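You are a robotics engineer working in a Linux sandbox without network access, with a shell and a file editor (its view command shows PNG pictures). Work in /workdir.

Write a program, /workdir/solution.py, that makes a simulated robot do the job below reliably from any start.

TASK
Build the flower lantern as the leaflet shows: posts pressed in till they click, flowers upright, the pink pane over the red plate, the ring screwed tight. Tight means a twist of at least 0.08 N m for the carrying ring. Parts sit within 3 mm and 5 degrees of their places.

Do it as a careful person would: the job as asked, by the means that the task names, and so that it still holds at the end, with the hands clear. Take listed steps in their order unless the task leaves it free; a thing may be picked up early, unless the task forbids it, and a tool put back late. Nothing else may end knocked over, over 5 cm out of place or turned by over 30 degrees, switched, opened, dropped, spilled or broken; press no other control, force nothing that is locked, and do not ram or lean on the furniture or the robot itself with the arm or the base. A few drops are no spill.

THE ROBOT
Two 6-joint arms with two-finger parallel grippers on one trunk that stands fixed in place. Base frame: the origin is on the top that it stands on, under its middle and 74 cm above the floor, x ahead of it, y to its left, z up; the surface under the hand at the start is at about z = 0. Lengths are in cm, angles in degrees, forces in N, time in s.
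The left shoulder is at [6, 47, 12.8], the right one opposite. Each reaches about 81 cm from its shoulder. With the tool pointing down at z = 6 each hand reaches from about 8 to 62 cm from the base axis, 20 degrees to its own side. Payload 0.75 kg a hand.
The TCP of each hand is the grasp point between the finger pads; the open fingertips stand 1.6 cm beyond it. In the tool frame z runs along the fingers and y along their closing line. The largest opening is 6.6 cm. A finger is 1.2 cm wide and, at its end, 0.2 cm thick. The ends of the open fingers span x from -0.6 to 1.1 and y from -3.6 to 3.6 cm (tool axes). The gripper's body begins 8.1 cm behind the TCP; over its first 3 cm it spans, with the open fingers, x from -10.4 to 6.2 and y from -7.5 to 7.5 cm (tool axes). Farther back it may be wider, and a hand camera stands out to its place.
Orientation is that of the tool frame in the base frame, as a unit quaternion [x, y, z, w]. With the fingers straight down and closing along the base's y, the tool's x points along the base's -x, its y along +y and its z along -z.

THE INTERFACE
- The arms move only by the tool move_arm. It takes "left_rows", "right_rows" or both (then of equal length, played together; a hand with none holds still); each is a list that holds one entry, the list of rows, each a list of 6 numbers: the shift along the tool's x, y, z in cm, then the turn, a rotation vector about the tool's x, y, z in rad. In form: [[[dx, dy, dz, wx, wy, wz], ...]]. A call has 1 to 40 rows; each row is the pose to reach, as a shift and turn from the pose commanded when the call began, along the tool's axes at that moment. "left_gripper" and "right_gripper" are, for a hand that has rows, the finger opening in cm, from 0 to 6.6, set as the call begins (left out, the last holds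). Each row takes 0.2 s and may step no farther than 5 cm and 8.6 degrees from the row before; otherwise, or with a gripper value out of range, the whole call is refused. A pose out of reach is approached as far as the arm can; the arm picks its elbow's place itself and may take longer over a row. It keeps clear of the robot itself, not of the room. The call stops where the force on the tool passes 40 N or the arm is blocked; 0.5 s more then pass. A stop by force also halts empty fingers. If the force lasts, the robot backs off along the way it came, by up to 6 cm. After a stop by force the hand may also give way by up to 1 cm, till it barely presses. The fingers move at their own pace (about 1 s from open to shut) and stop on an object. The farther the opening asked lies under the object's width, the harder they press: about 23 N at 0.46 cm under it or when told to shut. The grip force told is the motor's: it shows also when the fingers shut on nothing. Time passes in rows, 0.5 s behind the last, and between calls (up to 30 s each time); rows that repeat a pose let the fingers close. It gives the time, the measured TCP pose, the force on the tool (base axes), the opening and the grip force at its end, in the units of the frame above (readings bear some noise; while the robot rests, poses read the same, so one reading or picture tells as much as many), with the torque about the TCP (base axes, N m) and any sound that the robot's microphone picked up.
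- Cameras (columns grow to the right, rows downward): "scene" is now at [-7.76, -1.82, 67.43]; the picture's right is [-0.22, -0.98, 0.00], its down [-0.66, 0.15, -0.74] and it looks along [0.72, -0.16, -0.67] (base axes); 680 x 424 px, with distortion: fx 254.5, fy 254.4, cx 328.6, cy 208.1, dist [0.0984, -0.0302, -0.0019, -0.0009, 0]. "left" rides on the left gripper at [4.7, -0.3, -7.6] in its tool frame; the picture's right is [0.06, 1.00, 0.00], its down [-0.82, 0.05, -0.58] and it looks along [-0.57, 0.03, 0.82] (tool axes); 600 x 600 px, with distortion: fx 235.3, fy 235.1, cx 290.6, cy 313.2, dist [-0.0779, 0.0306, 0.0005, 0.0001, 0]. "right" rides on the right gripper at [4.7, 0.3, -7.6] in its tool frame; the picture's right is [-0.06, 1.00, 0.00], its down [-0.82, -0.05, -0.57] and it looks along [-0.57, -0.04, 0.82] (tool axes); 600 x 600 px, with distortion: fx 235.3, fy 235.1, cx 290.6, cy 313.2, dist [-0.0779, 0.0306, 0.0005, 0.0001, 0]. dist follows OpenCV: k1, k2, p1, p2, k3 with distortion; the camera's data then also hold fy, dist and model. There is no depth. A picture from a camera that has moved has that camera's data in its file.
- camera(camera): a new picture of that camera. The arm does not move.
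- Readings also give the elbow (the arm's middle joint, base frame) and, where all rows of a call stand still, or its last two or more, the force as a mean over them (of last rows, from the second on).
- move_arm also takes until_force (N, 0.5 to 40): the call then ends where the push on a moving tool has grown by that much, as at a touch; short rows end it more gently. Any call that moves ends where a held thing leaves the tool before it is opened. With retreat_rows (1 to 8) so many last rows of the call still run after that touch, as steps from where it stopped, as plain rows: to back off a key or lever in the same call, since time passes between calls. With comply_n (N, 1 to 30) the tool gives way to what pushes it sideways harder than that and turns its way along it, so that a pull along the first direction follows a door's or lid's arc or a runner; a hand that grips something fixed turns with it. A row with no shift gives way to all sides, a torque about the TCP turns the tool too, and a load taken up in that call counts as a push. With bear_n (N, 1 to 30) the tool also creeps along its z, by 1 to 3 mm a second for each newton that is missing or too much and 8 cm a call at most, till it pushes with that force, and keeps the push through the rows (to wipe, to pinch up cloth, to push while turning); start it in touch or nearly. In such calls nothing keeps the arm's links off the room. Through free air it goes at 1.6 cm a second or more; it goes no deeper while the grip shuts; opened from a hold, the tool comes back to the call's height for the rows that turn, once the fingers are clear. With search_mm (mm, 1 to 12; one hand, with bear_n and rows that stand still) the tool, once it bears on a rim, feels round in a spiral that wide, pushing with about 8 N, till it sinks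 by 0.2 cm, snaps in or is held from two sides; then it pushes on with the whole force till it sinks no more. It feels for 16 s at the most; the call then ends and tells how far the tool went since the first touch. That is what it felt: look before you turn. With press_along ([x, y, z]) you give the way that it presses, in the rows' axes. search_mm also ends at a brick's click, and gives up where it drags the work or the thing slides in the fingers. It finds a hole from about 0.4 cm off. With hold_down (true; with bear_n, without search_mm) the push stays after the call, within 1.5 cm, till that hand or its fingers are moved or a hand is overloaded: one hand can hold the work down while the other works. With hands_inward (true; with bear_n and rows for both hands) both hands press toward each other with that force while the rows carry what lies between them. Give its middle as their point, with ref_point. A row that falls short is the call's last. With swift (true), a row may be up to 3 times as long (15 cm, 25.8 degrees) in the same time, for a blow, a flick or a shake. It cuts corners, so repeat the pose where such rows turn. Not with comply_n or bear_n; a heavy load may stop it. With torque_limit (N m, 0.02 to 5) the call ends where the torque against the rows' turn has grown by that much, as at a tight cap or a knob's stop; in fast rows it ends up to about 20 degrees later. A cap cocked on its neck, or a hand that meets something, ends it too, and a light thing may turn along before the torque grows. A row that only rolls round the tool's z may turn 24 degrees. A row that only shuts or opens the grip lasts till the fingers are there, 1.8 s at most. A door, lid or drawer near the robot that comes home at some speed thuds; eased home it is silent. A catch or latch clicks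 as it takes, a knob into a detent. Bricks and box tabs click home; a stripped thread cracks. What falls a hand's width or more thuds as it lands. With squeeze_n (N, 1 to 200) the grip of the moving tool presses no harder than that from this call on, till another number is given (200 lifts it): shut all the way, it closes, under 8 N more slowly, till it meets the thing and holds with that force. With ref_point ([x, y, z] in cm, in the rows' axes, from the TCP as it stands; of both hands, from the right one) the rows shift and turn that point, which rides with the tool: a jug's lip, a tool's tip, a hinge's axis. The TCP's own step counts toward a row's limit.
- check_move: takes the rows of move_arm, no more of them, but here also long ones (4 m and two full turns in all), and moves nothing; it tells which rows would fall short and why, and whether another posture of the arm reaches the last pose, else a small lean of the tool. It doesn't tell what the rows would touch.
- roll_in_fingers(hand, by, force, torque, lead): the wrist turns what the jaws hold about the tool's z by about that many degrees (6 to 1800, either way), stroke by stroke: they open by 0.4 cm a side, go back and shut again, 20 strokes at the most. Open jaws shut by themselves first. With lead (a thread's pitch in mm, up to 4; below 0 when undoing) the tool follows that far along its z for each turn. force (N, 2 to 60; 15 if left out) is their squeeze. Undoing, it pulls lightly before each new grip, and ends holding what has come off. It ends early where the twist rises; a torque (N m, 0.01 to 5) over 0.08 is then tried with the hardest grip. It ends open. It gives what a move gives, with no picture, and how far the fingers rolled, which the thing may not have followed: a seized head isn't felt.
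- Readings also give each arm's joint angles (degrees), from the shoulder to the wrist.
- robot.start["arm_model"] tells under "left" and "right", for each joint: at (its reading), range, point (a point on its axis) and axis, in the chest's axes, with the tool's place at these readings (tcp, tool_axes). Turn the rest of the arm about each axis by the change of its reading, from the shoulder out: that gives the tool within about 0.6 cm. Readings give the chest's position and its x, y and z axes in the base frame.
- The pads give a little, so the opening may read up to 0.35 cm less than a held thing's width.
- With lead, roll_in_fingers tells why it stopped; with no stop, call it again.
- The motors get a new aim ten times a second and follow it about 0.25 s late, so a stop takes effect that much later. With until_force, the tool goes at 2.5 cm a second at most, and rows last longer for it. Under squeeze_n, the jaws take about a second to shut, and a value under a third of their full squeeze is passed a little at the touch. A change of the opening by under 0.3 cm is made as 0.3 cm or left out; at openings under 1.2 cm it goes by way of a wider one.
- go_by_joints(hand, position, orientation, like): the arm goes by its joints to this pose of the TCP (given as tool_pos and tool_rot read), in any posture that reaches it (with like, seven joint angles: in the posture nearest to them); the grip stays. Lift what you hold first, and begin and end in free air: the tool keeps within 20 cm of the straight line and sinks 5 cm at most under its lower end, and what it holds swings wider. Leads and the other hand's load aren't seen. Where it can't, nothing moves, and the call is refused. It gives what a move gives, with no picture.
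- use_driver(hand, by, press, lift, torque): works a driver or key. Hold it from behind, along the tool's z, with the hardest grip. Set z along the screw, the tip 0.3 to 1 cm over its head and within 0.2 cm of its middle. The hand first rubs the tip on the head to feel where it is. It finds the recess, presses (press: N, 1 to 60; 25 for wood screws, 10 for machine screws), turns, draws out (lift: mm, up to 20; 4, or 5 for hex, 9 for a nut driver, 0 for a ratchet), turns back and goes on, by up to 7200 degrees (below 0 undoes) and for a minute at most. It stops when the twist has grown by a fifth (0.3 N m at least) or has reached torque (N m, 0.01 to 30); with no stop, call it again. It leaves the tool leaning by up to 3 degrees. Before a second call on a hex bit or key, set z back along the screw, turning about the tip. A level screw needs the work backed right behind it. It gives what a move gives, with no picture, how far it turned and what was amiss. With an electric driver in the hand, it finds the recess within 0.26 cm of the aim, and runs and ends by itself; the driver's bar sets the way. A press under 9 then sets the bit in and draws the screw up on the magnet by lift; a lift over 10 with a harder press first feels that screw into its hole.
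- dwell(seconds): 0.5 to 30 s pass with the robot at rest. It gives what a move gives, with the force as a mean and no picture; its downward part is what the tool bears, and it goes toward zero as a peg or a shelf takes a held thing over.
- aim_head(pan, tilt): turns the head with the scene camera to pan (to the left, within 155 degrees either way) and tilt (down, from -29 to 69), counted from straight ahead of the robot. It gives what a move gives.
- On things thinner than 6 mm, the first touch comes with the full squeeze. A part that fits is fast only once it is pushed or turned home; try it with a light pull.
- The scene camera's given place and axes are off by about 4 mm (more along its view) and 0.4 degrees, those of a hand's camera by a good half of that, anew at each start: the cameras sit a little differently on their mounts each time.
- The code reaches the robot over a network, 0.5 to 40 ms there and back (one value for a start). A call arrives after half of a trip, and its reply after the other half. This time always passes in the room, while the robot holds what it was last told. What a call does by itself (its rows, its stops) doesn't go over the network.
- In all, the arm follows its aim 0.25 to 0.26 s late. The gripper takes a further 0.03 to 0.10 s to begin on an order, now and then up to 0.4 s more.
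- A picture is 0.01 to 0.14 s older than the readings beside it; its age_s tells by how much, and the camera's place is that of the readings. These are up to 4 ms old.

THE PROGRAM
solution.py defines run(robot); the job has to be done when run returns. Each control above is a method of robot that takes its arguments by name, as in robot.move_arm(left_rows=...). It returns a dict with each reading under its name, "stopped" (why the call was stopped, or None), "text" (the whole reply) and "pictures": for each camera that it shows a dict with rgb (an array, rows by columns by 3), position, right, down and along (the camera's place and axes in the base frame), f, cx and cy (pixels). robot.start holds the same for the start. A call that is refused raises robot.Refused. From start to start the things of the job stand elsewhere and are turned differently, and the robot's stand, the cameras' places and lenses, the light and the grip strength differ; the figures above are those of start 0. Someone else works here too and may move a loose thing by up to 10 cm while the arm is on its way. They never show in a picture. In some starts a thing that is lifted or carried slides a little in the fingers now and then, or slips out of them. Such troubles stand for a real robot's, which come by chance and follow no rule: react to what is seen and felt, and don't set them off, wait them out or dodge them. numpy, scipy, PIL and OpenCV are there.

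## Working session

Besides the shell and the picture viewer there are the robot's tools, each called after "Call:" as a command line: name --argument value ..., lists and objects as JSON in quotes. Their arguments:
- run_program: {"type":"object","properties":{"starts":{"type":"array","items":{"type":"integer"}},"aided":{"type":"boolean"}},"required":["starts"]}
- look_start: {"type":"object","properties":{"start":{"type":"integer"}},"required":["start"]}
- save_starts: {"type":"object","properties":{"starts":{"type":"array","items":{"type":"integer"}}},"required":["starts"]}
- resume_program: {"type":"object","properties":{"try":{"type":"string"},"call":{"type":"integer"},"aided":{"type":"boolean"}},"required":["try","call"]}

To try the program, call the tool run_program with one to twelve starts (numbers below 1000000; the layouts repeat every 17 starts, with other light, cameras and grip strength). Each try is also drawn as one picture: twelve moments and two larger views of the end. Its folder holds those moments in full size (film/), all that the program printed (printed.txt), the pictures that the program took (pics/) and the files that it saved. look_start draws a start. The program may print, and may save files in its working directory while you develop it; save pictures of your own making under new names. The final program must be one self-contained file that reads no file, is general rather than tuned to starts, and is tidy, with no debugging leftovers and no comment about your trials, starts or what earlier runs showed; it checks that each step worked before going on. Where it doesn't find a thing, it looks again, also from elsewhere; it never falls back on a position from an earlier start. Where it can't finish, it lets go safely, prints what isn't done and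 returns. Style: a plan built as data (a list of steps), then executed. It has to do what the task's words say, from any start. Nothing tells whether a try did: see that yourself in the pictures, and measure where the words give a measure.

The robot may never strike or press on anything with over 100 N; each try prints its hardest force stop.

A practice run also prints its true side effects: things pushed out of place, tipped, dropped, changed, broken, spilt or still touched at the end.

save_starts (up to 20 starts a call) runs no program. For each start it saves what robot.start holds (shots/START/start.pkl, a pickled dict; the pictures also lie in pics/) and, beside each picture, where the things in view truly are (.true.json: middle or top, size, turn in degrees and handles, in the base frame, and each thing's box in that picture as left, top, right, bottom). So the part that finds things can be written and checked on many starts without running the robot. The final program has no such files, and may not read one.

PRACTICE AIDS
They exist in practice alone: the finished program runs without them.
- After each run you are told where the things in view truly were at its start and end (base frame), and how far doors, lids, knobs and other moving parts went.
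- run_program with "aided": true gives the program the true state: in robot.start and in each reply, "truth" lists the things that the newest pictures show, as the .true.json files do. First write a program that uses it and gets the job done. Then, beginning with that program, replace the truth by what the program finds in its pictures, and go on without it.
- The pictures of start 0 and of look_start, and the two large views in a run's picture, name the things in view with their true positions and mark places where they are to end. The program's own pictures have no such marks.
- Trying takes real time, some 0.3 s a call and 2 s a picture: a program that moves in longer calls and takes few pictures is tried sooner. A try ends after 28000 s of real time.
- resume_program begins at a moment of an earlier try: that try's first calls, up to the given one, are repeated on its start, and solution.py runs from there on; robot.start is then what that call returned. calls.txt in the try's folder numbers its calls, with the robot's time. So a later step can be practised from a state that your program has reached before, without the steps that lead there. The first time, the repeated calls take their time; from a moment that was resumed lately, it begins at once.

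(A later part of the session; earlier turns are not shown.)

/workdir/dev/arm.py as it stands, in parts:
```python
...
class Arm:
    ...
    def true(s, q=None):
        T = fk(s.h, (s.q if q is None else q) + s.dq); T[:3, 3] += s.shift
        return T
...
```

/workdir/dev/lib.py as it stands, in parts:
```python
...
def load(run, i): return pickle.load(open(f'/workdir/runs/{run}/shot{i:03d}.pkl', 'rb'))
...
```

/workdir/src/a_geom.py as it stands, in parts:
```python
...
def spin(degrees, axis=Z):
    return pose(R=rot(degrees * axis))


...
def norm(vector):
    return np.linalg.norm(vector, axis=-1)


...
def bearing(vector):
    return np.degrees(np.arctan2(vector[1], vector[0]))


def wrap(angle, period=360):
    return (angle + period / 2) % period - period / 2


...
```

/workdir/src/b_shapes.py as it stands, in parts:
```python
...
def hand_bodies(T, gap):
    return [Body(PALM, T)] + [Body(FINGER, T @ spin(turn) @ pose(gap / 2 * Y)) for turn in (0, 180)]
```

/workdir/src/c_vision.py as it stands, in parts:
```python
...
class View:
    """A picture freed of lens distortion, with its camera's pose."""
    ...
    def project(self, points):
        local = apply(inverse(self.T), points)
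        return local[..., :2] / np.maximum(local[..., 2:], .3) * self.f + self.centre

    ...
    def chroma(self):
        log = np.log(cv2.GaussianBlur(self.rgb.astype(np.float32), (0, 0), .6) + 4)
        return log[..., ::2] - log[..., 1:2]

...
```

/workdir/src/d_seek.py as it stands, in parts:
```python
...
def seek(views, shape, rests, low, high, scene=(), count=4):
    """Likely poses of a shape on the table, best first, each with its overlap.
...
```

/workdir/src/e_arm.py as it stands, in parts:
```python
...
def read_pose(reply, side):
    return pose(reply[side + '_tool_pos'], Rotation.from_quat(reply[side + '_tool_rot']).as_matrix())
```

```bash
cd /workdir; cat src/c_vision.py src/d_seek.py src/e_arm.py; cat dev/lib.py
```

```text
# ------------------------------------------------------------------------------------ vision

# Log ratios of red and blue to green, counted from those of the table top.
COLOURS = {
    'table': [(0, 0), (.04, -.06)], 'wood': [(.16, -.22), (.25, -.33)], 'white': [(-.11, .13)],
    'blue': [(-.4, .4)], 'green': [(-.41, -.18)], 'pink': [(.2, .35)], 'teal': [(-.56, .23)],
    'yellow': [(0, -.7)], 'gold': [(0, -.7), (.15, -.65)], 'red': [(.8, .15)],
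}


class View:
    """A picture freed of lens distortion, with its camera's pose."""

    def __init__(self, picture):
        self.f = np.array([picture['f'], picture.get('fy', picture['f'])])
        self.centre = np.array([picture['cx'], picture['cy']])
        lens = np.c_[np.diag(self.f), self.centre]
        lens = np.r_[lens, [Z]]
        self.centre = self.centre + 20
        flat = np.r_[np.c_[np.diag(self.f), self.centre], [Z]]
        rgb = np.asarray(picture['rgb'])
        self.size = np.array(rgb.shape[1::-1]) + 40
        maps = cv2.initUndistortRectifyMap(lens, np.array(picture.get('dist', [0.] * 5), float),
                                           None, flat, tuple(self.size), cv2.CV_32FC1)
        self.rgb = cv2.remap(rgb, *maps, cv2.INTER_CUBIC, borderMode=cv2.BORDER_REPLICATE)
        self.valid = ((maps[0] > 2) & (maps[0] < rgb.shape[1] - 3)
                      & (maps[1] > 2) & (maps[1] < rgb.shape[0] - 3))
        axes = np.array([picture['right'], picture['down'], picture['along']], float).T
        self.T = pose(picture['position'], Rotation.from_matrix(axes).as_matrix())
        self.tint = np.zeros(2)
        self.hands = []
        self.shares = {}

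    def project(self, points):
        local = apply(inverse(self.T), points)
        return local[..., :2] / np.maximum(local[..., 2:], .3) * self.f + self.centre

    def rays(self, pixels):
        return np.c_[(pixels - self.centre) / self.f, np.ones(len(pixels))] @ self.T[:3, :3].T

    def at(self, image, pixels):
        """The image's values at pixels; zero outside it."""
        x, y = np.moveaxis(pixels.round().astype(int), -1, 0)
        inside = (x >= 0) & (x < self.size[0]) & (y >= 0) & (y < self.size[1])
        values = image[y * inside, x * inside]
        return values * inside.reshape(inside.shape + (1,) * (image.ndim - 2))

    def chroma(self):
        log = np.log(cv2.GaussianBlur(self.rgb.astype(np.float32), (0, 0), .6) + 4)
        return log[..., ::2] - log[..., 1:2]

    def share(self, colour):
        """How surely each pixel is of this colour, from 0 to 1."""
        if colour not in self.shares:
            self.shares[colour] = self._share(colour)
        return self.shares[colour]

    def _share(self, colour):
        chroma = self.chroma() - self.tint.astype(np.float32)

        def distance(samples):
            return np.min([cv2.magnitude(chroma[..., 0] - r, chroma[..., 1] - b)
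                           for r, b in samples], axis=0)

        own = COLOURS[colour]
        others = [s for samples in COLOURS.values() if not set(samples) & set(own) for s in samples]
        lead = distance(others) - distance(own)
        bright = np.clip((self.rgb.max(2) - (70 if colour == 'white' else 35)) / np.float32(20), 0, 1)
        return np.clip(.5 + 6 * lead, 0, 1) * bright * self.valid

    def silhouette(self, bodies, corner=(0, 0), size=None):
        mask = np.zeros(tuple(self.size if size is None else size)[::-1], np.uint8)
        for body in bodies:
            if (body.middle - self.T[:3, 3]) @ self.T[:3, 2] < 0:
                continue
            pixels = ((self.project(apply(body.T, body.shape.corners)) - corner) * 8).astype(np.int32)
            for part in np.split(pixels, np.cumsum([len(s) for s in body.shape.solids])[:-1]):
                cv2.fillConvexPoly(mask, cv2.convexHull(part), 1, cv2.LINE_8, 3)
        return mask

    def cast(self, pixels, bodies):
        """The depth and the colour of the nearest body at each pixel."""
        rays = self.rays(pixels)
        depth, colour = np.full(len(rays), np.inf), np.full(len(rays), '', object)
        for body in bodies:
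            toward = body.middle - self.T[:3, 3]
            near = np.flatnonzero(norm(np.cross(unit(rays), toward)) < body.shape.radius)
            local = inverse(body.T)
            hit = body.shape.hit(apply(local, self.T[:3, 3]), rays[near] @ local[:3, :3].T)
            nearer = hit < depth[near]
            depth[near[nearer]], colour[near[nearer]] = hit[nearer], body.shape.colour
        return depth, colour


class Outline:
    """The edges of one body that one view should show, and where the picture has them."""

    def __init__(self, view, body, scene):
        self.view, self.body = view, body
        edges, R = body.shape.edges, body.T[:3, :3]
        points = apply(body.T, edges[:, :3])
        eye = view.T[:3, 3] - points
        depth = -eye @ view.T[:3, 2]
        n1, n2 = edges[:, 6:9] @ R.T, edges[:, 9:12] @ R.T
        facing = np.c_[(n1 * unit(eye)).sum(1), (n2 * unit(eye)).sum(1)]
        width = facing * edges[:, 12:] * view.f[0] / norm(eye)[:, None]
        bend = (n1 * n2).sum(1)
        contour = facing.prod(1) < 0
        crease = (width.min(1) > 3) & ((bend < .6) | (bend > .9999))
        pixels = view.project(points)
        along = view.project(points + .01 * edges[:, 3:6] @ R.T) - pixels
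        across = unit(along) @ [[0, -1], [1, 0]]
        outward = view.project(points + .01 * (n1 + n2)) - pixels
        across *= np.where((outward * across).sum(1) < 0, -1, 1)[:, None]
        keep = np.flatnonzero((contour | crease) & (depth > 1.5) & view.at(view.valid, pixels))
        others = [b for b in scene if b is not body] + view.hands
        free = view.cast(pixels[keep], [body])[0] > depth[keep] - .15
        for side in (-3, 3):
            near, colour = view.cast(pixels[keep] + side * across[keep], others)
            free &= (near > depth[keep] - .3) & ((colour != 'dark') | (near > depth[keep] + 3))
        behind = view.cast(pixels[keep] + 2.5 * across[keep], others + [body])[1]
        keep, behind = keep[free], behind[free]
        self.local, self.across = edges[keep, :3], across[keep]
        self.border = contour[keep] & (behind != body.shape.colour)
        self.weight = np.minimum(1, norm(along[keep]) * 100 / 4)
        self.share = view.share(body.shape.colour)

    def search(self, reach):
        """Looks for the likeliest edge within reach pixels across each expected one."""
        self.found = self.view.project(apply(self.body.T, self.local))
        self.seen = np.zeros(len(self.found), bool)
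        if not len(self.found):
            return
        steps = np.arange(-reach - 2.5, reach + 2.6, .5)
        line = self.found[:, None] + steps[:, None] * self.across[:, None]

        def profile(image):
            rows = [(line + k * self.across[:, None, ::-1] * [1, -1]).astype(np.float32)
                    for k in (-1, 0, 1)]
            return np.mean([cv2.remap(image, row, None, cv2.INTER_CUBIC) for row in rows], axis=0)

        slope = norm(gaussian_filter1d(profile(self.view.rgb), 1.4, axis=1, order=1))
        share = profile(self.share)
        drop = np.roll(share, 4, 1) - np.roll(share, -4, 1)
        merit = np.sqrt(slope) * np.where(self.border[:, None], .1 + np.clip(drop, 0, 1), 1)
        merit *= (slope >= np.roll(slope, 1, 1)) & (slope >= np.roll(slope, -1, 1))
        merit *= np.exp(-.5 * (steps / reach) ** 2) * (abs(steps) <= reach)
        rows, best = np.arange(len(line)), np.clip(merit.argmax(1), 1, len(steps) - 2)
        a, b, c = (slope[rows, best + k] for k in (-1, 0, 1))
        shift = steps[best] + .25 * np.clip((a - c) / (a - 2 * b + c - 1e-9), -1, 1)
        self.found = self.found + shift[:, None] * self.across
        self.seen = (merit[rows, best] > 0) & (b > 1.3) & self.view.at(self.view.valid, self.found)

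    def errors(self):
        """The edges' points, their errors in pixels, and those errors' gradients per cm."""
        points = apply(self.body.T, self.local)
        pixels = self.view.project(points)
        gradient = [((self.view.project(points + .01 * axis) - pixels) * self.across).sum(1) * 100
                    for axis in (X, Y, Z)]
        return points, ((pixels - self.found) * self.across).sum(1), np.transpose(gradient)

    def support(self):
        """The weight of the edges that the picture bears out, and that of all."""
        good = self.seen & (abs(self.errors()[1]) < 1.2)
        return np.array([self.weight @ good, self.weight.sum()])


def fit(views, bodies, scene, slack, reaches=(9, 7, 5, 3, 2, 2)):
    """Moves bodies and views till their edges meet those in the pictures.

    slack maps what may move to the doubt in its pose: shifts and turns along the base axes.
    Returns for each body the share of its edges that the pictures bear out.
    """
    movers = list(slack)
    priors = [mover.T for mover in movers]
    stiffness = np.concatenate([np.asarray(slack[mover], float) ** -2 for mover in movers])
    scene = list(scene) + [body for body in bodies if body not in scene]
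    for index, reach in enumerate(reaches):
        if index in (0, len(reaches) - 2):
            outlines = [Outline(view, body, scene) for view in views for body in bodies]
        for edges in outlines:
            edges.search(reach)
        for scale in (reach * .7, reach * .5, reach * .35):
            matrix = np.diag(stiffness)
            pull = stiffness * np.concatenate([offset(m.T, T) for m, T in zip(movers, priors)])
            for edges in outlines:
                points, error, gradient = edges.errors()
                weight = edges.weight * edges.seen / (1 + (error / scale) ** 2) ** 2 / scale ** 2
                rows = np.zeros((len(points), len(stiffness)))
                for mover, sign in ((edges.body, 1), (edges.view, -1)):
                    if mover in slack:
                        k = 6 * movers.index(mover)
                        turn = np.radians(np.cross(points - mover.T[:3, 3], gradient))
                        rows[:, k:k + 6] = sign * np.c_[gradient, turn]
                matrix += rows.T * weight @ rows
                pull += rows.T * weight @ error
            for mover, twist in zip(movers, np.linalg.solve(matrix, -pull).reshape(-1, 6)):
                mover.T = nudged(mover.T, twist)
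    totals = [sum(e.support() for e in outlines if e.body is body) for body in bodies]
    return [good / max(count, 12) for good, count in totals]


class Matcher:
    """Rates poses of a shape by how well its silhouette covers its colour in some views."""

    def __init__(self, views, shape, scene):
        self.views, self.shape, self.votes = views, shape, []
        for view in views:
            known = [body for body in scene if body.shape.colour == shape.colour
                     or (body.shape is not BASE and shape is not BASE and body.T[2, 3] < 20
                         and body.shape.radius > shape.radius)]
            hidden = cv2.dilate(view.silhouette(view.hands + known), np.ones((3, 3), np.uint8))
            self.votes.append((2 * view.share(shape.colour) - 1) * view.valid * (1 - hidden))

    def _patches(self, T):
        body = Body(self.shape, T)
        for view, votes in zip(self.views, self.votes):
            pixels = view.project(apply(T, self.shape.corners))
            low = np.clip(pixels.min(0) - 8, 0, view.size).astype(int)
            high = np.clip(pixels.max(0) + 8, 0, view.size).astype(int)
            if (high > low).all():
                yield (view.silhouette([body], low, high - low), votes[low[1]:high[1], low[0]:high[0]],
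                       norm(body.middle - view.T[:3, 3]))

    def score(self, T):
        return sum(float((mask * votes).sum()) * distance for mask, votes, distance in self._patches(T))

    def overlap(self, T):
        """Silhouette and colour in common, as a share of both together."""
        common, union = 0., 0.
        for mask, votes, distance in self._patches(T):
            around = cv2.dilate(mask, np.ones((13, 13), np.uint8))
            common += distance * (mask * (votes > 0)).sum()
            union += distance * ((around * (votes > 0)).sum() + (mask * (votes < 0)).sum())
        return common / max(union, 1000)

    def climb(self, T, steps, rounds=4):
        """Improves T by twists about the shape's middle, halving them each round."""
        best = self.score(T)
        for scale in .5 ** np.arange(rounds):
            for _ in range(12):
                before = best
                for twist in np.r_[steps, -np.asarray(steps)] * scale:
                    trial = nudged(T @ pose(self.shape.middle), twist) @ pose(-self.shape.middle)
                    score = self.score(trial)
                    if score > best:
                        T, best = trial, score
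                if best == before:
                    break
        return T

    def spots(self, rest, low, high, count):
        """The places between low and high where the shape, posed like rest, most likely is."""
        step = min(1., self.shape.radius / 5, 2 * np.ptp(self.shape.corners, axis=0).min())
        grid = np.stack(np.meshgrid(*map(np.arange, low, high, (step, step)), [0.], indexing='ij'), -1)[:, :, 0]
        inner = self.shape.middle + .7 * (self.shape.edges[:, :3] - self.shape.middle)
        inner = apply(rest, inner[np.linspace(0, len(inner) - 1, 40).astype(int)])
        merit = sum(view.at(votes, view.project(grid[:, :, None] + inner)).clip(-.4).mean(2)
                    for view, votes in zip(self.views, self.votes))
        merit = cv2.GaussianBlur(merit, (0, 0), 1)
        peaks = merit == cv2.dilate(merit, np.ones((7, 7), np.uint8))
        return grid[peaks][np.argsort(-merit[peaks])[:count]]


def seek(views, shape, rests, low, high, scene=(), count=4):
    """Likely poses of a shape on the table, best first, each with its overlap.

    rests are the ways it may lie, with its middle over the origin.
    """
    matcher = Matcher(views, shape, scene)
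    steps = np.diag([.8, .8, .4, 0, 0, 12.])[[0, 1, 2, 5]]
    found = []
    for spot in matcher.spots(rests[0], low, high, count):
        starts = sorted((pose(spot) @ rest for rest in rests), key=matcher.score)[-3:]
        T = max((matcher.climb(start, steps, 2) for start in starts), key=matcher.score)
        T = matcher.climb(T, steps / 4, 2)
        found.append((matcher.overlap(T), T))
    return sorted(found, key=lambda item: -item[0])


# -------------------------------------------------------------------------------------- arms

SHOULDERS = {'left': np.array([6., 47., 12.8]), 'right': np.array([6., -47., 12.8])}
UPPER_ARM, FOREARM, HAND = np.array([6., 0., 30.]), 30., 20.
LOWEST, HIGHEST = np.array([-150, -95, 16, -170, 8, -170]), np.array([150, 68, 170, 170, 122, 170])
SAG = np.array([0, -1., -.45, 0, 0, 0])         # command less joint angle, without friction
PLAY = np.array([.12, .8, .3, .15, .1, .15])    # what friction adds to that while a joint moves
OPEN = 6.6


class Trouble(Exception):
    """A step did not go as it should."""


def links(side, q):
    """The elbow, the wrist and the tool's pose at these joint angles."""
    R = rot(q[0] * Z) @ rot(q[1] * Y)
    elbow = SHOULDERS[side] + R @ UPPER_ARM
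    R = R @ rot(q[2] * Y)
    wrist = elbow + FOREARM * R[:, 2]
    R = R @ rot(q[3] * Z) @ rot(q[4] * Y) @ rot(q[5] * Z)
    return elbow, wrist, pose(wrist + HAND * R[:, 2], R)


def joints(side, T):
    """The joint angles for a tool pose, elbow up; the arm is stretched if it falls short."""
    wrist = T[:3, 3] - HAND * T[:3, 2] - SHOULDERS[side]
    upper, crook = norm(UPPER_ARM), np.arctan2(UPPER_ARM[0], UPPER_ARM[2])
    bend = np.arccos(np.clip((wrist @ wrist - upper ** 2 - FOREARM ** 2) / (2 * upper * FOREARM), -1, 1))
    rise = (np.arctan2(norm(wrist[:2]), wrist[2])
            - np.arctan2(FOREARM * np.sin(bend), upper + FOREARM * np.cos(bend)))
    M = (rot(bearing(wrist) * Z) @ rot(np.degrees(rise + bend) * Y)).T @ T[:3, :3]
    return np.r_[bearing(wrist), np.degrees([
        rise - crook, bend + crook, np.arctan2(M[1, 2], M[0, 2]),
        np.arccos(np.clip(M[2, 2], -1, 1)), np.arctan2(M[2, 1], -M[2, 0])])]


def read_pose(reply, side):
    return pose(reply[side + '_tool_pos'], Rotation.from_quat(reply[side + '_tool_rot']).as_matrix())


import os, pickle, glob, time, sys
for _f in sorted(glob.glob('/workdir/src/[a-f]_*.py')): exec(compile(open(_f).read(), _f, 'exec'))
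np.set_printoptions(precision=2, suppress=True, linewidth=200)
def load(run, i): return pickle.load(open(f'/workdir/runs/{run}/shot{i:03d}.pkl', 'rb'))
def overlay(view, bodies, scene=(), crop=None, sc=2, reach=3, hands=False):
    img = cv2.resize(view.rgb[..., ::-1].copy(), None, fx=sc, fy=sc, interpolation=cv2.INTER_CUBIC)
    pts = []
    for b in bodies:
        o = Outline(view, b, list(scene) + list(bodies)); o.search(reach)
        if not len(o.local): continue
        P, e, _ = o.errors(); uv = view.project(P); pts.append(uv)
        for p, ee, s, bo in zip(uv, e, o.seen, o.border):
            col = (0, 0, 255) if not s or abs(ee) > 1.2 else (0, 255, 0) if bo else (255, 128, 0)
            cv2.circle(img, tuple((((p + .5) * sc - .5) * 8).astype(int)), 6, col, -1, cv2.LINE_AA, 3)
    if hands:
        m = cv2.resize(view.silhouette(view.hands), None, fx=sc, fy=sc, interpolation=cv2.INTER_NEAREST)
        cv2.drawContours(img, cv2.findContours(m, cv2.RETR_LIST, cv2.CHAIN_APPROX_NONE)[0], -1, (255, 0, 255), 1)
    if crop == 'auto' and pts:
        p = np.vstack(pts); crop = np.r_[np.maximum(p.min(0) - 15, 0), p.max(0) + 15].astype(int)
    if crop is not None and not isinstance(crop, str): img = img[int(crop[1] * sc):int(crop[3] * sc), int(crop[0] * sc):int(crop[2] * sc)]
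    return img
def sheet(ims, cols, out='/workdir/v/a.png', cell=None):
    if cell: ims = [cv2.resize(i, None, fx=min(cell[0] / i.shape[1], cell[1] / i.shape[0]), fy=min(cell[0] / i.shape[1], cell[1] / i.shape[0]), interpolation=cv2.INTER_AREA) for i in ims]
    H = max(i.shape[0] for i in ims); W = max(i.shape[1] for i in ims)
    ims = [cv2.copyMakeBorder(i, 0, H - i.shape[0], 0, W - i.shape[1], 0) for i in ims]
    while len(ims) % cols: ims.append(ims[0] * 0)
    cv2.imwrite(out, np.vstack([np.hstack(ims[j:j + cols]) for j in range(0, len(ims), cols)]))
CAL0 = {'right': (np.array([0.2, 0.24, 0.22, -1.48, -0.44, -0.02]), np.array([-0.17, 0.25, 0.16])),
        'left': (np.array([-0.85, 0.04, -0.41, 2.84, 2.27, 2.68]) * [-1, 1, 1, -1, 1, -1], np.array([0.71, 0.39, -0.14]))}
def truebody(t):
    n = t['name']; c = np.array(t['centre'])
    sh = BASE if 'base' in n else POST if 'corner post' in n else ROOF if 'roof' in n else RING if 'ring' in n else LIGHT if 'votive' in n else PANES.get(n.split()[0])
    if sh is None: return None
    return Body(sh, pose((c[0], c[1], t['foot_top_z'][0]), rot(t['yaw'] * Z)))
def shotview(s):
    cal = pickle.load(open('/workdir/dev/cal0.pkl', 'rb')); v = View(s['pic']); v.tools = {}
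    for h in ('left', 'right'):
        x, given = cal[h]
        q = joints(h, v.T @ inverse(given) if s['cam'] == h else read_pose(s['read'], h))
        v.tools[h] = T = pose(x[6:9]) @ links(h, q + x[:6])[2]
        v.hands += hand_bodies(T, s['read'][h + '_finger_gap'])
        if s['cam'] == h: v.T = T @ given @ pose(x[9:12], rot(x[12:15]))
    v.tint = np.array([.17, -.26])
    return v
```

```bash
cd /workdir; cat dev/arm.py; cat dev/x0.py | head -120; cat dev/e12.py; cat shots/0/pics/000_scene.true.json | head -80
```

```text
PLAY = np.array([.10, .65, 0, .40, .15, .20, .20])   # half width of each joint's friction band, degrees
SAG = np.array([0, -.9, 0, -.6, 0, 0, 0])
class Arm:
    def __init__(s, bot, h):
        s.bot = bot; s.h = h
        s.dq = np.zeros(7); s.shift = np.zeros(3)
        s.q = ik(h, read_pose(bot.r, h)); s.wind = np.zeros(7)
    def true(s, q=None):
        T = fk(s.h, (s.q if q is None else q) + s.dq); T[:3, 3] += s.shift
        return T
    def solve(s, T):
        q = ik(s.h, pose(T[:3, :3], T[:3, 3] - s.shift))
        return None if q is None else q - s.dq
    def sync(s, sent=None):
        q = ik(s.h, read_pose(s.bot.r, s.h))
        if q is None: q = np.array(s.bot.r[s.h + '_joint angles'])
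        moved = q - s.q
        s.wind = np.clip(s.wind + (0 if sent is None else sent) - moved, -PLAY, PLAY)
        if sent is not None:
            s.wind = np.where(np.abs(moved) > .3, PLAY * np.sign(moved), s.wind)
        s.q = q
    def play(s, path, grip=None, hold=0, **kw):
        """Runs through joint vectors, one a row, leading each joint by its friction."""
        start = s.q + s.wind; base = inv(fk(s.h, start + SAG)); wind = s.wind.copy(); last = s.q; rows = []
        for q in path:
            d = q - last; last = q
            wind = np.where(np.abs(d) > .02, PLAY * np.sign(d), wind)
            D = base @ fk(s.h, q + wind + SAG)
            rows.append([float(x) for x in np.r_[D[:3, 3], logR(D[:3, :3])]])
        rows += [rows[-1]] * hold
        a = {s.h + '_rows': [rows]}
        if grip is not None: a[s.h + '_gripper'] = grip
        s.bot.r = s.bot.robot.move_arm(**a, **kw)
        s.sync(last + wind - start)
        return s.bot.r
    def line(s, T, step=2.5, turn=5.):
        A = s.true(); v = logR(A[:3, :3].T @ T[:3, :3]); d = T[:3, 3] - A[:3, 3]
        n = int(max(1, np.ceil(np.linalg.norm(d) / step), np.ceil(np.degrees(np.linalg.norm(v)) / turn)))
        return [s.solve(pose(A[:3, :3] @ rotv(v * k / n), A[:3, 3] + d * k / n)) for k in range(1, n + 1)]
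    def go(s, T, step=2.5, **kw):
        p = s.line(T, step)
        for i in range(0, len(p), 30): r = s.play(p[i:i + 30], **kw)
        return r
    def swing(s, T, **kw):
        q = s.solve(T); q0 = s.q
        n = int(max(1, np.ceil(max(np.abs(q - q0).max() / 4, np.abs(q - q0).sum() / 6))))
        p = [q0 + (q - q0) * k / n for k in range(1, n + 1)]
        for i in range(0, len(p), 25): r = s.play(p[i:i + 25], **kw)
        return r
    def err(s, T, tip=(0, 0, 0)):
        A = s.true()
        return ap(A, tip) - ap(T, tip), np.degrees(logR(A[:3, :3] @ T[:3, :3].T))
    def say(s, tag, T=None):
        r = s.bot.r; h = s.h
        print(tag, s.true()[:3, 3], *(s.err(T) if T is not None else ()), 'F', r[h + '_contact_force'], 'gap', r[h + '_finger_gap'], r[h + '_finger_force'], r['stopped'] or '', r.get('sound') or '')
def setup(robot):
    np.set_printoptions(precision=2, suppress=True, linewidth=160)
    b = Bot(robot); L = Arm(b, 'left'); R = Arm(b, 'right')
    R.dq[JOINTS] = [0.2, 0.24, 0.22, -1.48, -0.44, -0.02]; R.shift[:] = [-0.17, 0.25, 0.16]
    L.dq[JOINTS] = [-0.85, 0.04, -0.41, 2.84, 2.27, 2.68]; L.shift[:] = [0.71, 0.39, -0.14]
    return b, L, R
def fine(A, T, n=1, **kw):
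    A.go(T, **kw)
    for i in range(n): A.go(T)
    A.say('fine', T)
def truth(b, name, cam='scene', show=True):
    t = [x for x in b.shot(cam)['truth'] if name in x['name']]
    if show:
        for x in t: print('   truth', x['name'], x['centre'], x['yaw'], x['tilt'], x['foot_top_z'], x['size'])
    return t
def up(T, d): return pose(T[:3, :3], T[:3, 3] + [0, 0, d])
class Cmd:
    def __init__(s, robot, h, T):
        s.robot = robot; s.h = h; s.log = []
        s.r = robot.go_by_joints(hand=h, position=[float(x) for x in T[:3, 3]], orientation=[float(x) for x in Rot.from_matrix(T[:3, :3]).as_quat()])
        s.c = ik(h, T); s.show('gbj')
    def play(s, path, tag='', **kw):
        base = inv(fk(s.h, s.c)); rows = []
        for q in path:
            D = base @ fk(s.h, q); rows.append([float(x) for x in np.r_[D[:3, 3], logR(D[:3, :3])]])
        s.r = s.robot.move_arm(**{s.h + '_rows': [rows]}, **kw); s.c = np.array(path[-1]); s.show(tag)
    def show(s, tag):
        h = s.h; T = read_pose(s.r, h); q = ik(h, T); W = np.r_[np.array(s.r[h + '_contact_force']) / 100, s.r[h + '_wrist_torque']]
        tau = jacobian(h, q).T @ W; C = fk(h, s.c); tip = tool_R(0, 15).T @ [0, 0, -11.3]
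        s.tip = ap(T, tip); s.ctip = ap(C, tip); s.T = T; s.C = C
        s.log.append((tag, s.c.copy(), q, tau)); pickle.dump(s.log, open('log.pkl', 'wb'))
import pickle
def run(robot):
    np.set_printoptions(precision=2, suppress=True, linewidth=250, sign=' ', floatmode='fixed')
    T = pose(tool_R(0, 15), (42, -16, 16))
    A = Cmd(robot, 'right', T); q0 = A.c.copy()
    off = np.array([1, -2.5, 0, -2, 1.2, 1.2, 1.2]); n = 3; q = q0
    for j, st in ((0, .05), (4, .1), (5, .1), (3, .15)):
        A.play([q0 + off] * 3 + [q0 + off * (1 - (i + 1) / n) for i in range(n)] + [q0] * 5)
        t0 = A.tip; c0 = A.ctip; out = []
        u = (ap(fk('right', q0 + np.eye(7)[j] * .1), tool_R(0, 15).T @ [0, 0, -11.3]) - c0)[:2]; u /= np.linalg.norm(u)
        for k in list(range(-1, -7, -1)) + list(range(-5, 7)):
            A.play([q0 + np.eye(7)[j] * st * k]); d = (A.tip - t0)[:2]
            out.append([(A.ctip - c0)[:2] @ u, d @ u, d @ [-u[1], u[0]], (A.tip - t0)[2]])
        print('joint', j); print(np.array(out).T)
    robot.move_arm(right_rows=[[[0] * 6]], right_gripper=0)
    for z in (12, 8, 4.5):
        A.play([ik('right', pose(tool_R(0, 0), (42, -16, z)))] if z < 12 else [ik('right', pose(tool_R(0, 15 - 5 * i), (42, -16, 16 - i * 4 / 3))) for i in (1, 2, 3)])
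    for z in list(np.arange(3, -1.6, -.3)) + list(np.arange(-1.2, 4, .4)):
        A.play([ik('right', pose(tool_R(0, 0), (42, -16, z)))])
        print('%.1f' % z, A.T[:3, 3], A.r['right_contact_force'], A.r['right_wrist_torque'], A.r['stopped'])
{"time_s": 0.0, "things": [{"name": "lantern base", "centre": [42.7, -1.8, 1.2], "size": [13.6, 13.8, 2.4], "yaw": 169.0, "tilt": 0, "foot_top_z": [0.0, 2.4], "box": [270, 240, 317, 280]}, {"name": "blue flower pane", "centre": [41.5, 21.2, 6.5], "size": [8.4, 0.4, 11.2], "yaw": 86.0, "tilt": 2, "foot_top_z": [0.9, 12.1], "box": [187, 251, 232, 275]}, {"name": "yellow flower pane", "centre": [54.3, 20.4, 6.5], "size": [8.4, 0.4, 11.2], "yaw": 86.0, "tilt": 2, "foot_top_z": [0.9, 12.1], "box": [199, 220, 219, 235]}, {"name": "green flower pane", "centre": [35.1, 21.6, 6.5], "size": [8.4, 0.4, 11.2], "yaw": 86.0, "tilt": 2, "foot_top_z": [0.9, 12.1], "box": [180, 271, 229, 299]}, {"name": "pink flower pane", "centre": [47.9, 20.8, 6.5], "size": [8.4, 0.4, 11.2], "yaw": 86.0, "tilt": 2, "foot_top_z": [0.9, 12.1], "box": [193, 234, 234, 258]}, {"name": "lantern roof", "centre": [49.1, -38.2, 4.3], "size": [13.6, 13.6, 6.7], "yaw": 85.0, "tilt": 0, "foot_top_z": [0.9, 7.6], "box": [370, 210, 420, 243]}, {"name": "grooved corner post", "centre": [37.5, -43.0, 7.5], "size": [1.8, 1.8, 12.7], "yaw": 86.0, "tilt": 0, "foot_top_z": [1.1, 13.8], "box": [419, 221, 437, 250]}, {"name": "grooved corner post", "centre": [37.9, -37.4, 7.5], "size": [1.8, 1.8, 12.7], "yaw": 86.0, "tilt": 0, "foot_top_z": [1.1, 13.8], "box": [402, 222, 419, 252]}, {"name": "grooved corner post", "centre": [38.4, -31.9, 7.5], "size": [1.8, 1.8, 12.7], "yaw": 86.0, "tilt": 0, "foot_top_z": [1.1, 13.8], "box": [386, 224, 399, 254]}, {"name": "grooved corner post",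 "centre": [38.8, -26.3, 7.5], "size": [1.8, 1.8, 12.7], "yaw": 86.0, "tilt": 0, "foot_top_z": [1.1, 13.8], "box": [369, 226, 381, 256]}, {"name": "carrying ring", "centre": [39.6, 33.3, 3.1], "size": [3.6, 1.8, 4.3], "yaw": 86.0, "tilt": 0, "foot_top_z": [0.9, 5.2], "box": [158, 282, 173, 295]}, {"name": "post rack board", "centre": [47.1, -35.3, 1.2], "size": [24.0, 28.0, 2.3], "yaw": 86.0, "tilt": 0, "foot_top_z": [0.0, 2.3], "box": [347, 204, 439, 272]}, {"name": "flower lantern leaflet", "centre": [17.5, -8.7, 13.3], "size": [42.0, 19.3, 26.5], "yaw": 90.0, "tilt": 0, "foot_top_z": [0.0, 26.5], "box": [208, 283, 462, 412]}, {"name": "pane rack board", "centre": [45.2, 26.0, 1.4], "size": [24.0, 28.0, 2.7], "yaw": 86.0, "tilt": 0, "foot_top_z": [0.0, 2.7], "box": [137, 232, 247, 325]}]}
```

View /workdir/start0/pics/000_scene.png

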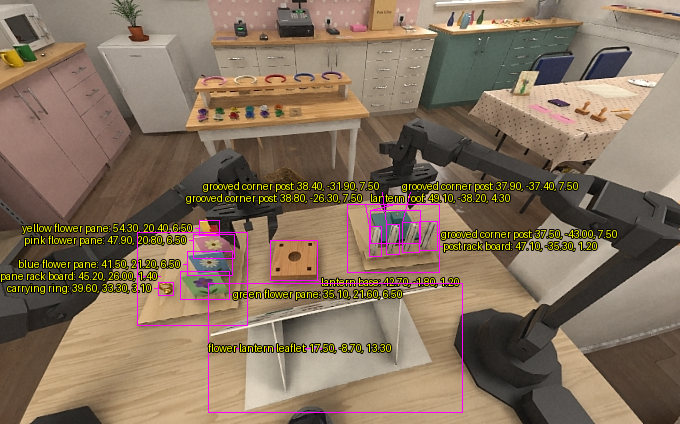

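```bash
cd /workdir; cat > dev/t.py <<'E'
exec(open('/workdir/dev/lib.py').read())
import json
def table_tint(view):
    grid = np.stack(np.meshgrid(np.arange(30, 62, .5), np.arange(-45, 45, .5), [0.]), -1).reshape(-1, 3)
    px = view.project(grid); px = px[view.at(view.valid & (view.rgb.max(2) > 70), px)]
    c = view.at(view.chroma(), px); m = np.median(c, 0)
    for r in (.15, .1, .07): m = np.median(c[norm(c - m) < r], 0)
    return m
ims = []
for k in range(17):
    st = pickle.load(open(f'shots/{k}/start.pkl', 'rb')); tr = json.load(open(f'shots/{k}/pics/000_scene.true.json'))['things']
    vs = {c: View(p) for c, p in st['pictures'].items()}
    print(k, [(c, table_tint(v)) for c, v in vs.items()], st['left_tool_pos'], st['right_tool_pos'])
    v = vs['scene']; v.tint = table_tint(v)
    v.hands = sum((hand_bodies(read_pose(st, h), 6.6) for h in ('left', 'right')), [])
    t0 = time.time()
    f = seek([v], BASE, [spin(a) for a in range(0, 90, 15)], (28, -30), (66, 25))
    t = [x for x in tr if 'base' in x['name']]
    print('    ', [(round(o, 2), T[:3, 3], round(wrap(bearing(T[:3, 0]), 90))) for o, T in f[:2]], t and (t[0]['centre'], wrap(t[0]['yaw'], 90)), round(time.time() - t0, 2))
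E
python dev/t.py
```

```text
0 [('scene', array([ 0.17, -0.27], dtype=float32)), ('right', array([ 0.17, -0.28], dtype=float32)), ('left', array([ 0.18, -0.27], dtype=float32))] [34.58, 6.36, 21.76] [36.36, -29.5, 24.29]
     [(np.float64(0.91), array([43.6, -2. , -1.1]), -9), (np.float64(0.72), array([74.2, -2.4,  4.6]), 15)] ([42.7, -1.8, 1.2], -11.0) 0.36
1 [('scene', array([ 0.14, -0.25], dtype=float32)), ('right', array([ 0.13, -0.25], dtype=float32)), ('left', array([ 0.13, -0.24], dtype=float32))] [34.13, 8.7, 21.73] [27.8, -21.86, 31.08]
     [(np.float64(0.92), array([43.6, -4.2, -0.9]), 18), (np.float64(0.0), array([65., 19.,  0.]), -45)] ([43.1, -5.1, 1.2], 16.0) 0.25
2 [('scene', array([ 0.11, -0.22], dtype=float32)), ('right', array([ 0.18, -0.26], dtype=float32)), ('left', array([ 0.17, -0.26], dtype=float32))] [33.89, 9.65, 21.77] [40.84, -30.49, 21.88]
     [(np.float64(0.95), array([41.4 , -3.4 , -1.05]), 40), (np.float64(0.76), array([75.4, -1.8,  4.7]), 36)] ([40.7, -3.2, 1.2], 39.0) 0.26
3 [('scene', array([ 0.12, -0.23], dtype=float32)), ('right', array([ 0.16, -0.24], dtype=float32)), ('left', array([ 0.11, -0.22], dtype=float32))] [38.0, 64.08, 20.89] [32.16, -26.69, 25.81]
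     [(np.float64(0.93), array([47.4, -8.5, -1.5]), -45), (np.float64(0.74), array([75.2 , -2.7 ,  3.85]), 12)] ([46.5, -8.8, 1.2], 44.0) 0.38
4 [('scene', array([ 0.17, -0.26], dtype=float32)), ('right', array([ 0.21, -0.3 ], dtype=float32)), ('left', array([ 0.18, -0.27], dtype=float32))] [34.44, 7.3, 21.73] [32.5, -26.27, 26.86]
     [(np.float64(0.95), array([40.8, -7.2, -0.6]), 30), (np.float64(0.75), array([74.6 , -2.  ,  3.65]), 30)] ([40.5, -6.8, 1.2], 29.0) 0.55
5 [('scene', array([ 0.17, -0.27], dtype=float32)), ('right', array([ 0.16, -0.27], dtype=float32)), ('left', array([ 0.18, -0.25], dtype=float32))] [35.11, 3.27, 21.69] [33.69, -24.54, 21.96]
     [(np.float64(0.96), array([41.8 , -6.  , -1.45]), 38), (np.float64(0.53), array([70.5 , -1.3 ,  2.45]), -18)] ([40.3, -5.8, 1.2], 37.0) 0.48
6 [('scene', array([ 0.15, -0.24], dtype=float32)), ('right', array([ 0.18, -0.27], dtype=float32)), ('left', array([ 0.11, -0.24], dtype=float32))] [34.41, 7.53, 21.73] [31.42, -27.65, 32.11]
     [(np.float64(0.95), array([48.5 , -7.2 , -1.45]), -15), (np.float64(0.84), array([47.5, -8. , -0.4]), -15)] ([46.5, -7.1, 1.2], -15.0) 0.58
7 [('scene', array([ 0.14, -0.26], dtype=float32)), ('right', array([ 0.14, -0.28], dtype=float32)), ('left', array([ 0.1 , -0.22], dtype=float32))] [36.79, 66.25, 20.56] [29.81, -18.87, 28.04]
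     [(np.float64(0.95), array([52.4 , -3.2 , -0.65]), 27), (np.float64(0.12), array([70.7 , 22.9 , -5.45]), 12)] ([49.9, -3.7, 1.2], 25.0) 0.5
8 [('scene', array([ 0.16, -0.25], dtype=float32)), ('right', array([ 0.17, -0.28], dtype=float32)), ('left', array([ 0.17, -0.28], dtype=float32))] [34.33, 8.04, 21.76] [35.04, -22.5, 21.86]
     [(np.float64(0.95), array([44.3 , -7.  , -1.95]), -9), (np.float64(0.78), array([75.4, -2. ,  4.3]), 32)] ([42.8, -7.3, 1.2], -11.0) 0.32
9 [('scene', array([ 0.14, -0.22], dtype=float32)), ('right', array([ 0.15, -0.25], dtype=float32)), ('left', array([ 0.15, -0.24], dtype=float32))] [34.67, 6.1, 21.74] [36.83, -31.31, 21.94]
     [(np.float64(0.93), array([51.1, -4.5, -1.5]), -28), (np.float64(0.83), array([75. , -2.2,  4.8]), 30)] ([49.6, -4.9, 1.2], -29.0) 0.7
10 [('scene', array([ 0.17, -0.26], dtype=float32)), ('right', array([ 0.18, -0.28], dtype=float32)), ('left', array([ 0.15, -0.26], dtype=float32))] [34.74, 5.5, 21.7] [30.52, -17.63, 24.54]
     [(np.float64(0.89), array([50.8, -2. , -0.8]), -27), (np.float64(0.03), array([40.2, 25.2,  0. ]), 33)] ([49.6, -2.1, 1.2], -25.0) 0.25
11 [('scene', array([ 0.16, -0.25], dtype=float32)), ('right', array([ 0.14, -0.27], dtype=float32)), ('left', array([ 0.15, -0.25], dtype=float32))] [28.6, 3.97, 26.96] [29.07, -20.22, 30.37]
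     [(np.float64(0.95), array([45.2 , -7.3 , -2.35]), 9), (np.float64(0.0), array([66.6, 18.4,  0. ]), 21)] ([44.0, -6.7, 1.2], 9.0) 0.24
12 [('scene', array([ 0.18, -0.26], dtype=float32)), ('right', array([ 0.17, -0.25], dtype=float32)), ('left', array([ 0.08, -0.22], dtype=float32))] [34.69, 6.15, 21.72] [29.41, -19.67, 31.08]
     [(np.float64(0.91), array([50.  , -9.3 , -0.95]), -24), (np.float64(0.72), array([74.8, -1.2,  4.6]), 30)] ([48.9, -9.8, 1.2], -25.0) 0.36
13 [('scene', array([ 0.17, -0.24], dtype=float32)), ('right', array([ 0.15, -0.25], dtype=float32)), ('left', array([ 0.15, -0.26], dtype=float32))] [33.47, 10.95, 21.83] [29.58, -19.28, 29.74]
     [(np.float64(0.9), array([51.2 , -0.2 , -0.95]), 42), (np.float64(0.0), array([65.8, 24. ,  0. ]), -30)] ([50.2, -1.0, 1.2], 42.0) 0.29
14 [('scene', array([ 0.2 , -0.26], dtype=float32)), ('right', array([ 0.14, -0.25], dtype=float32)), ('left', array([ 0.17, -0.29], dtype=float32))] [34.21, 8.31, 21.8] [32.97, -25.68, 25.86]
     [(np.float64(0.93), array([40.8 , -5.1 , -1.95]), -6), (np.float64(0.79), array([73.8, -2.6,  4.4]), -42)] ([40.1, -4.5, 1.2], -7.0) 0.35
15 [('scene', array([ 0.14, -0.26], dtype=float32)), ('right', array([ 0.16, -0.29], dtype=float32)), ('left', array([ 0.18, -0.28], dtype=float32))] [34.07, 8.9, 21.77] [34.93, -22.8, 21.91]
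     [(np.float64(0.91), array([50.5 , -7.4 , -1.35]), -12), (np.float64(0.79), array([75.2 , -1.4 ,  3.95]), 27)] ([49.1, -7.7, 1.2], -11.0) 0.32
16 [('scene', array([ 0.16, -0.26], dtype=float32)), ('right', array([ 0.18, -0.29], dtype=float32)), ('left', array([ 0.13, -0.27], dtype=float32))] [34.54, 7.0, 21.74] [34.86, -23.01, 24.02]
     [(np.float64(0.94), array([44.2 , -3.7 , -1.05]), -45), (np.float64(0.79), array([75.3 , -1.9 ,  4.75]), 27)] ([43.2, -3.8, 1.2], -45.0) 0.29
```

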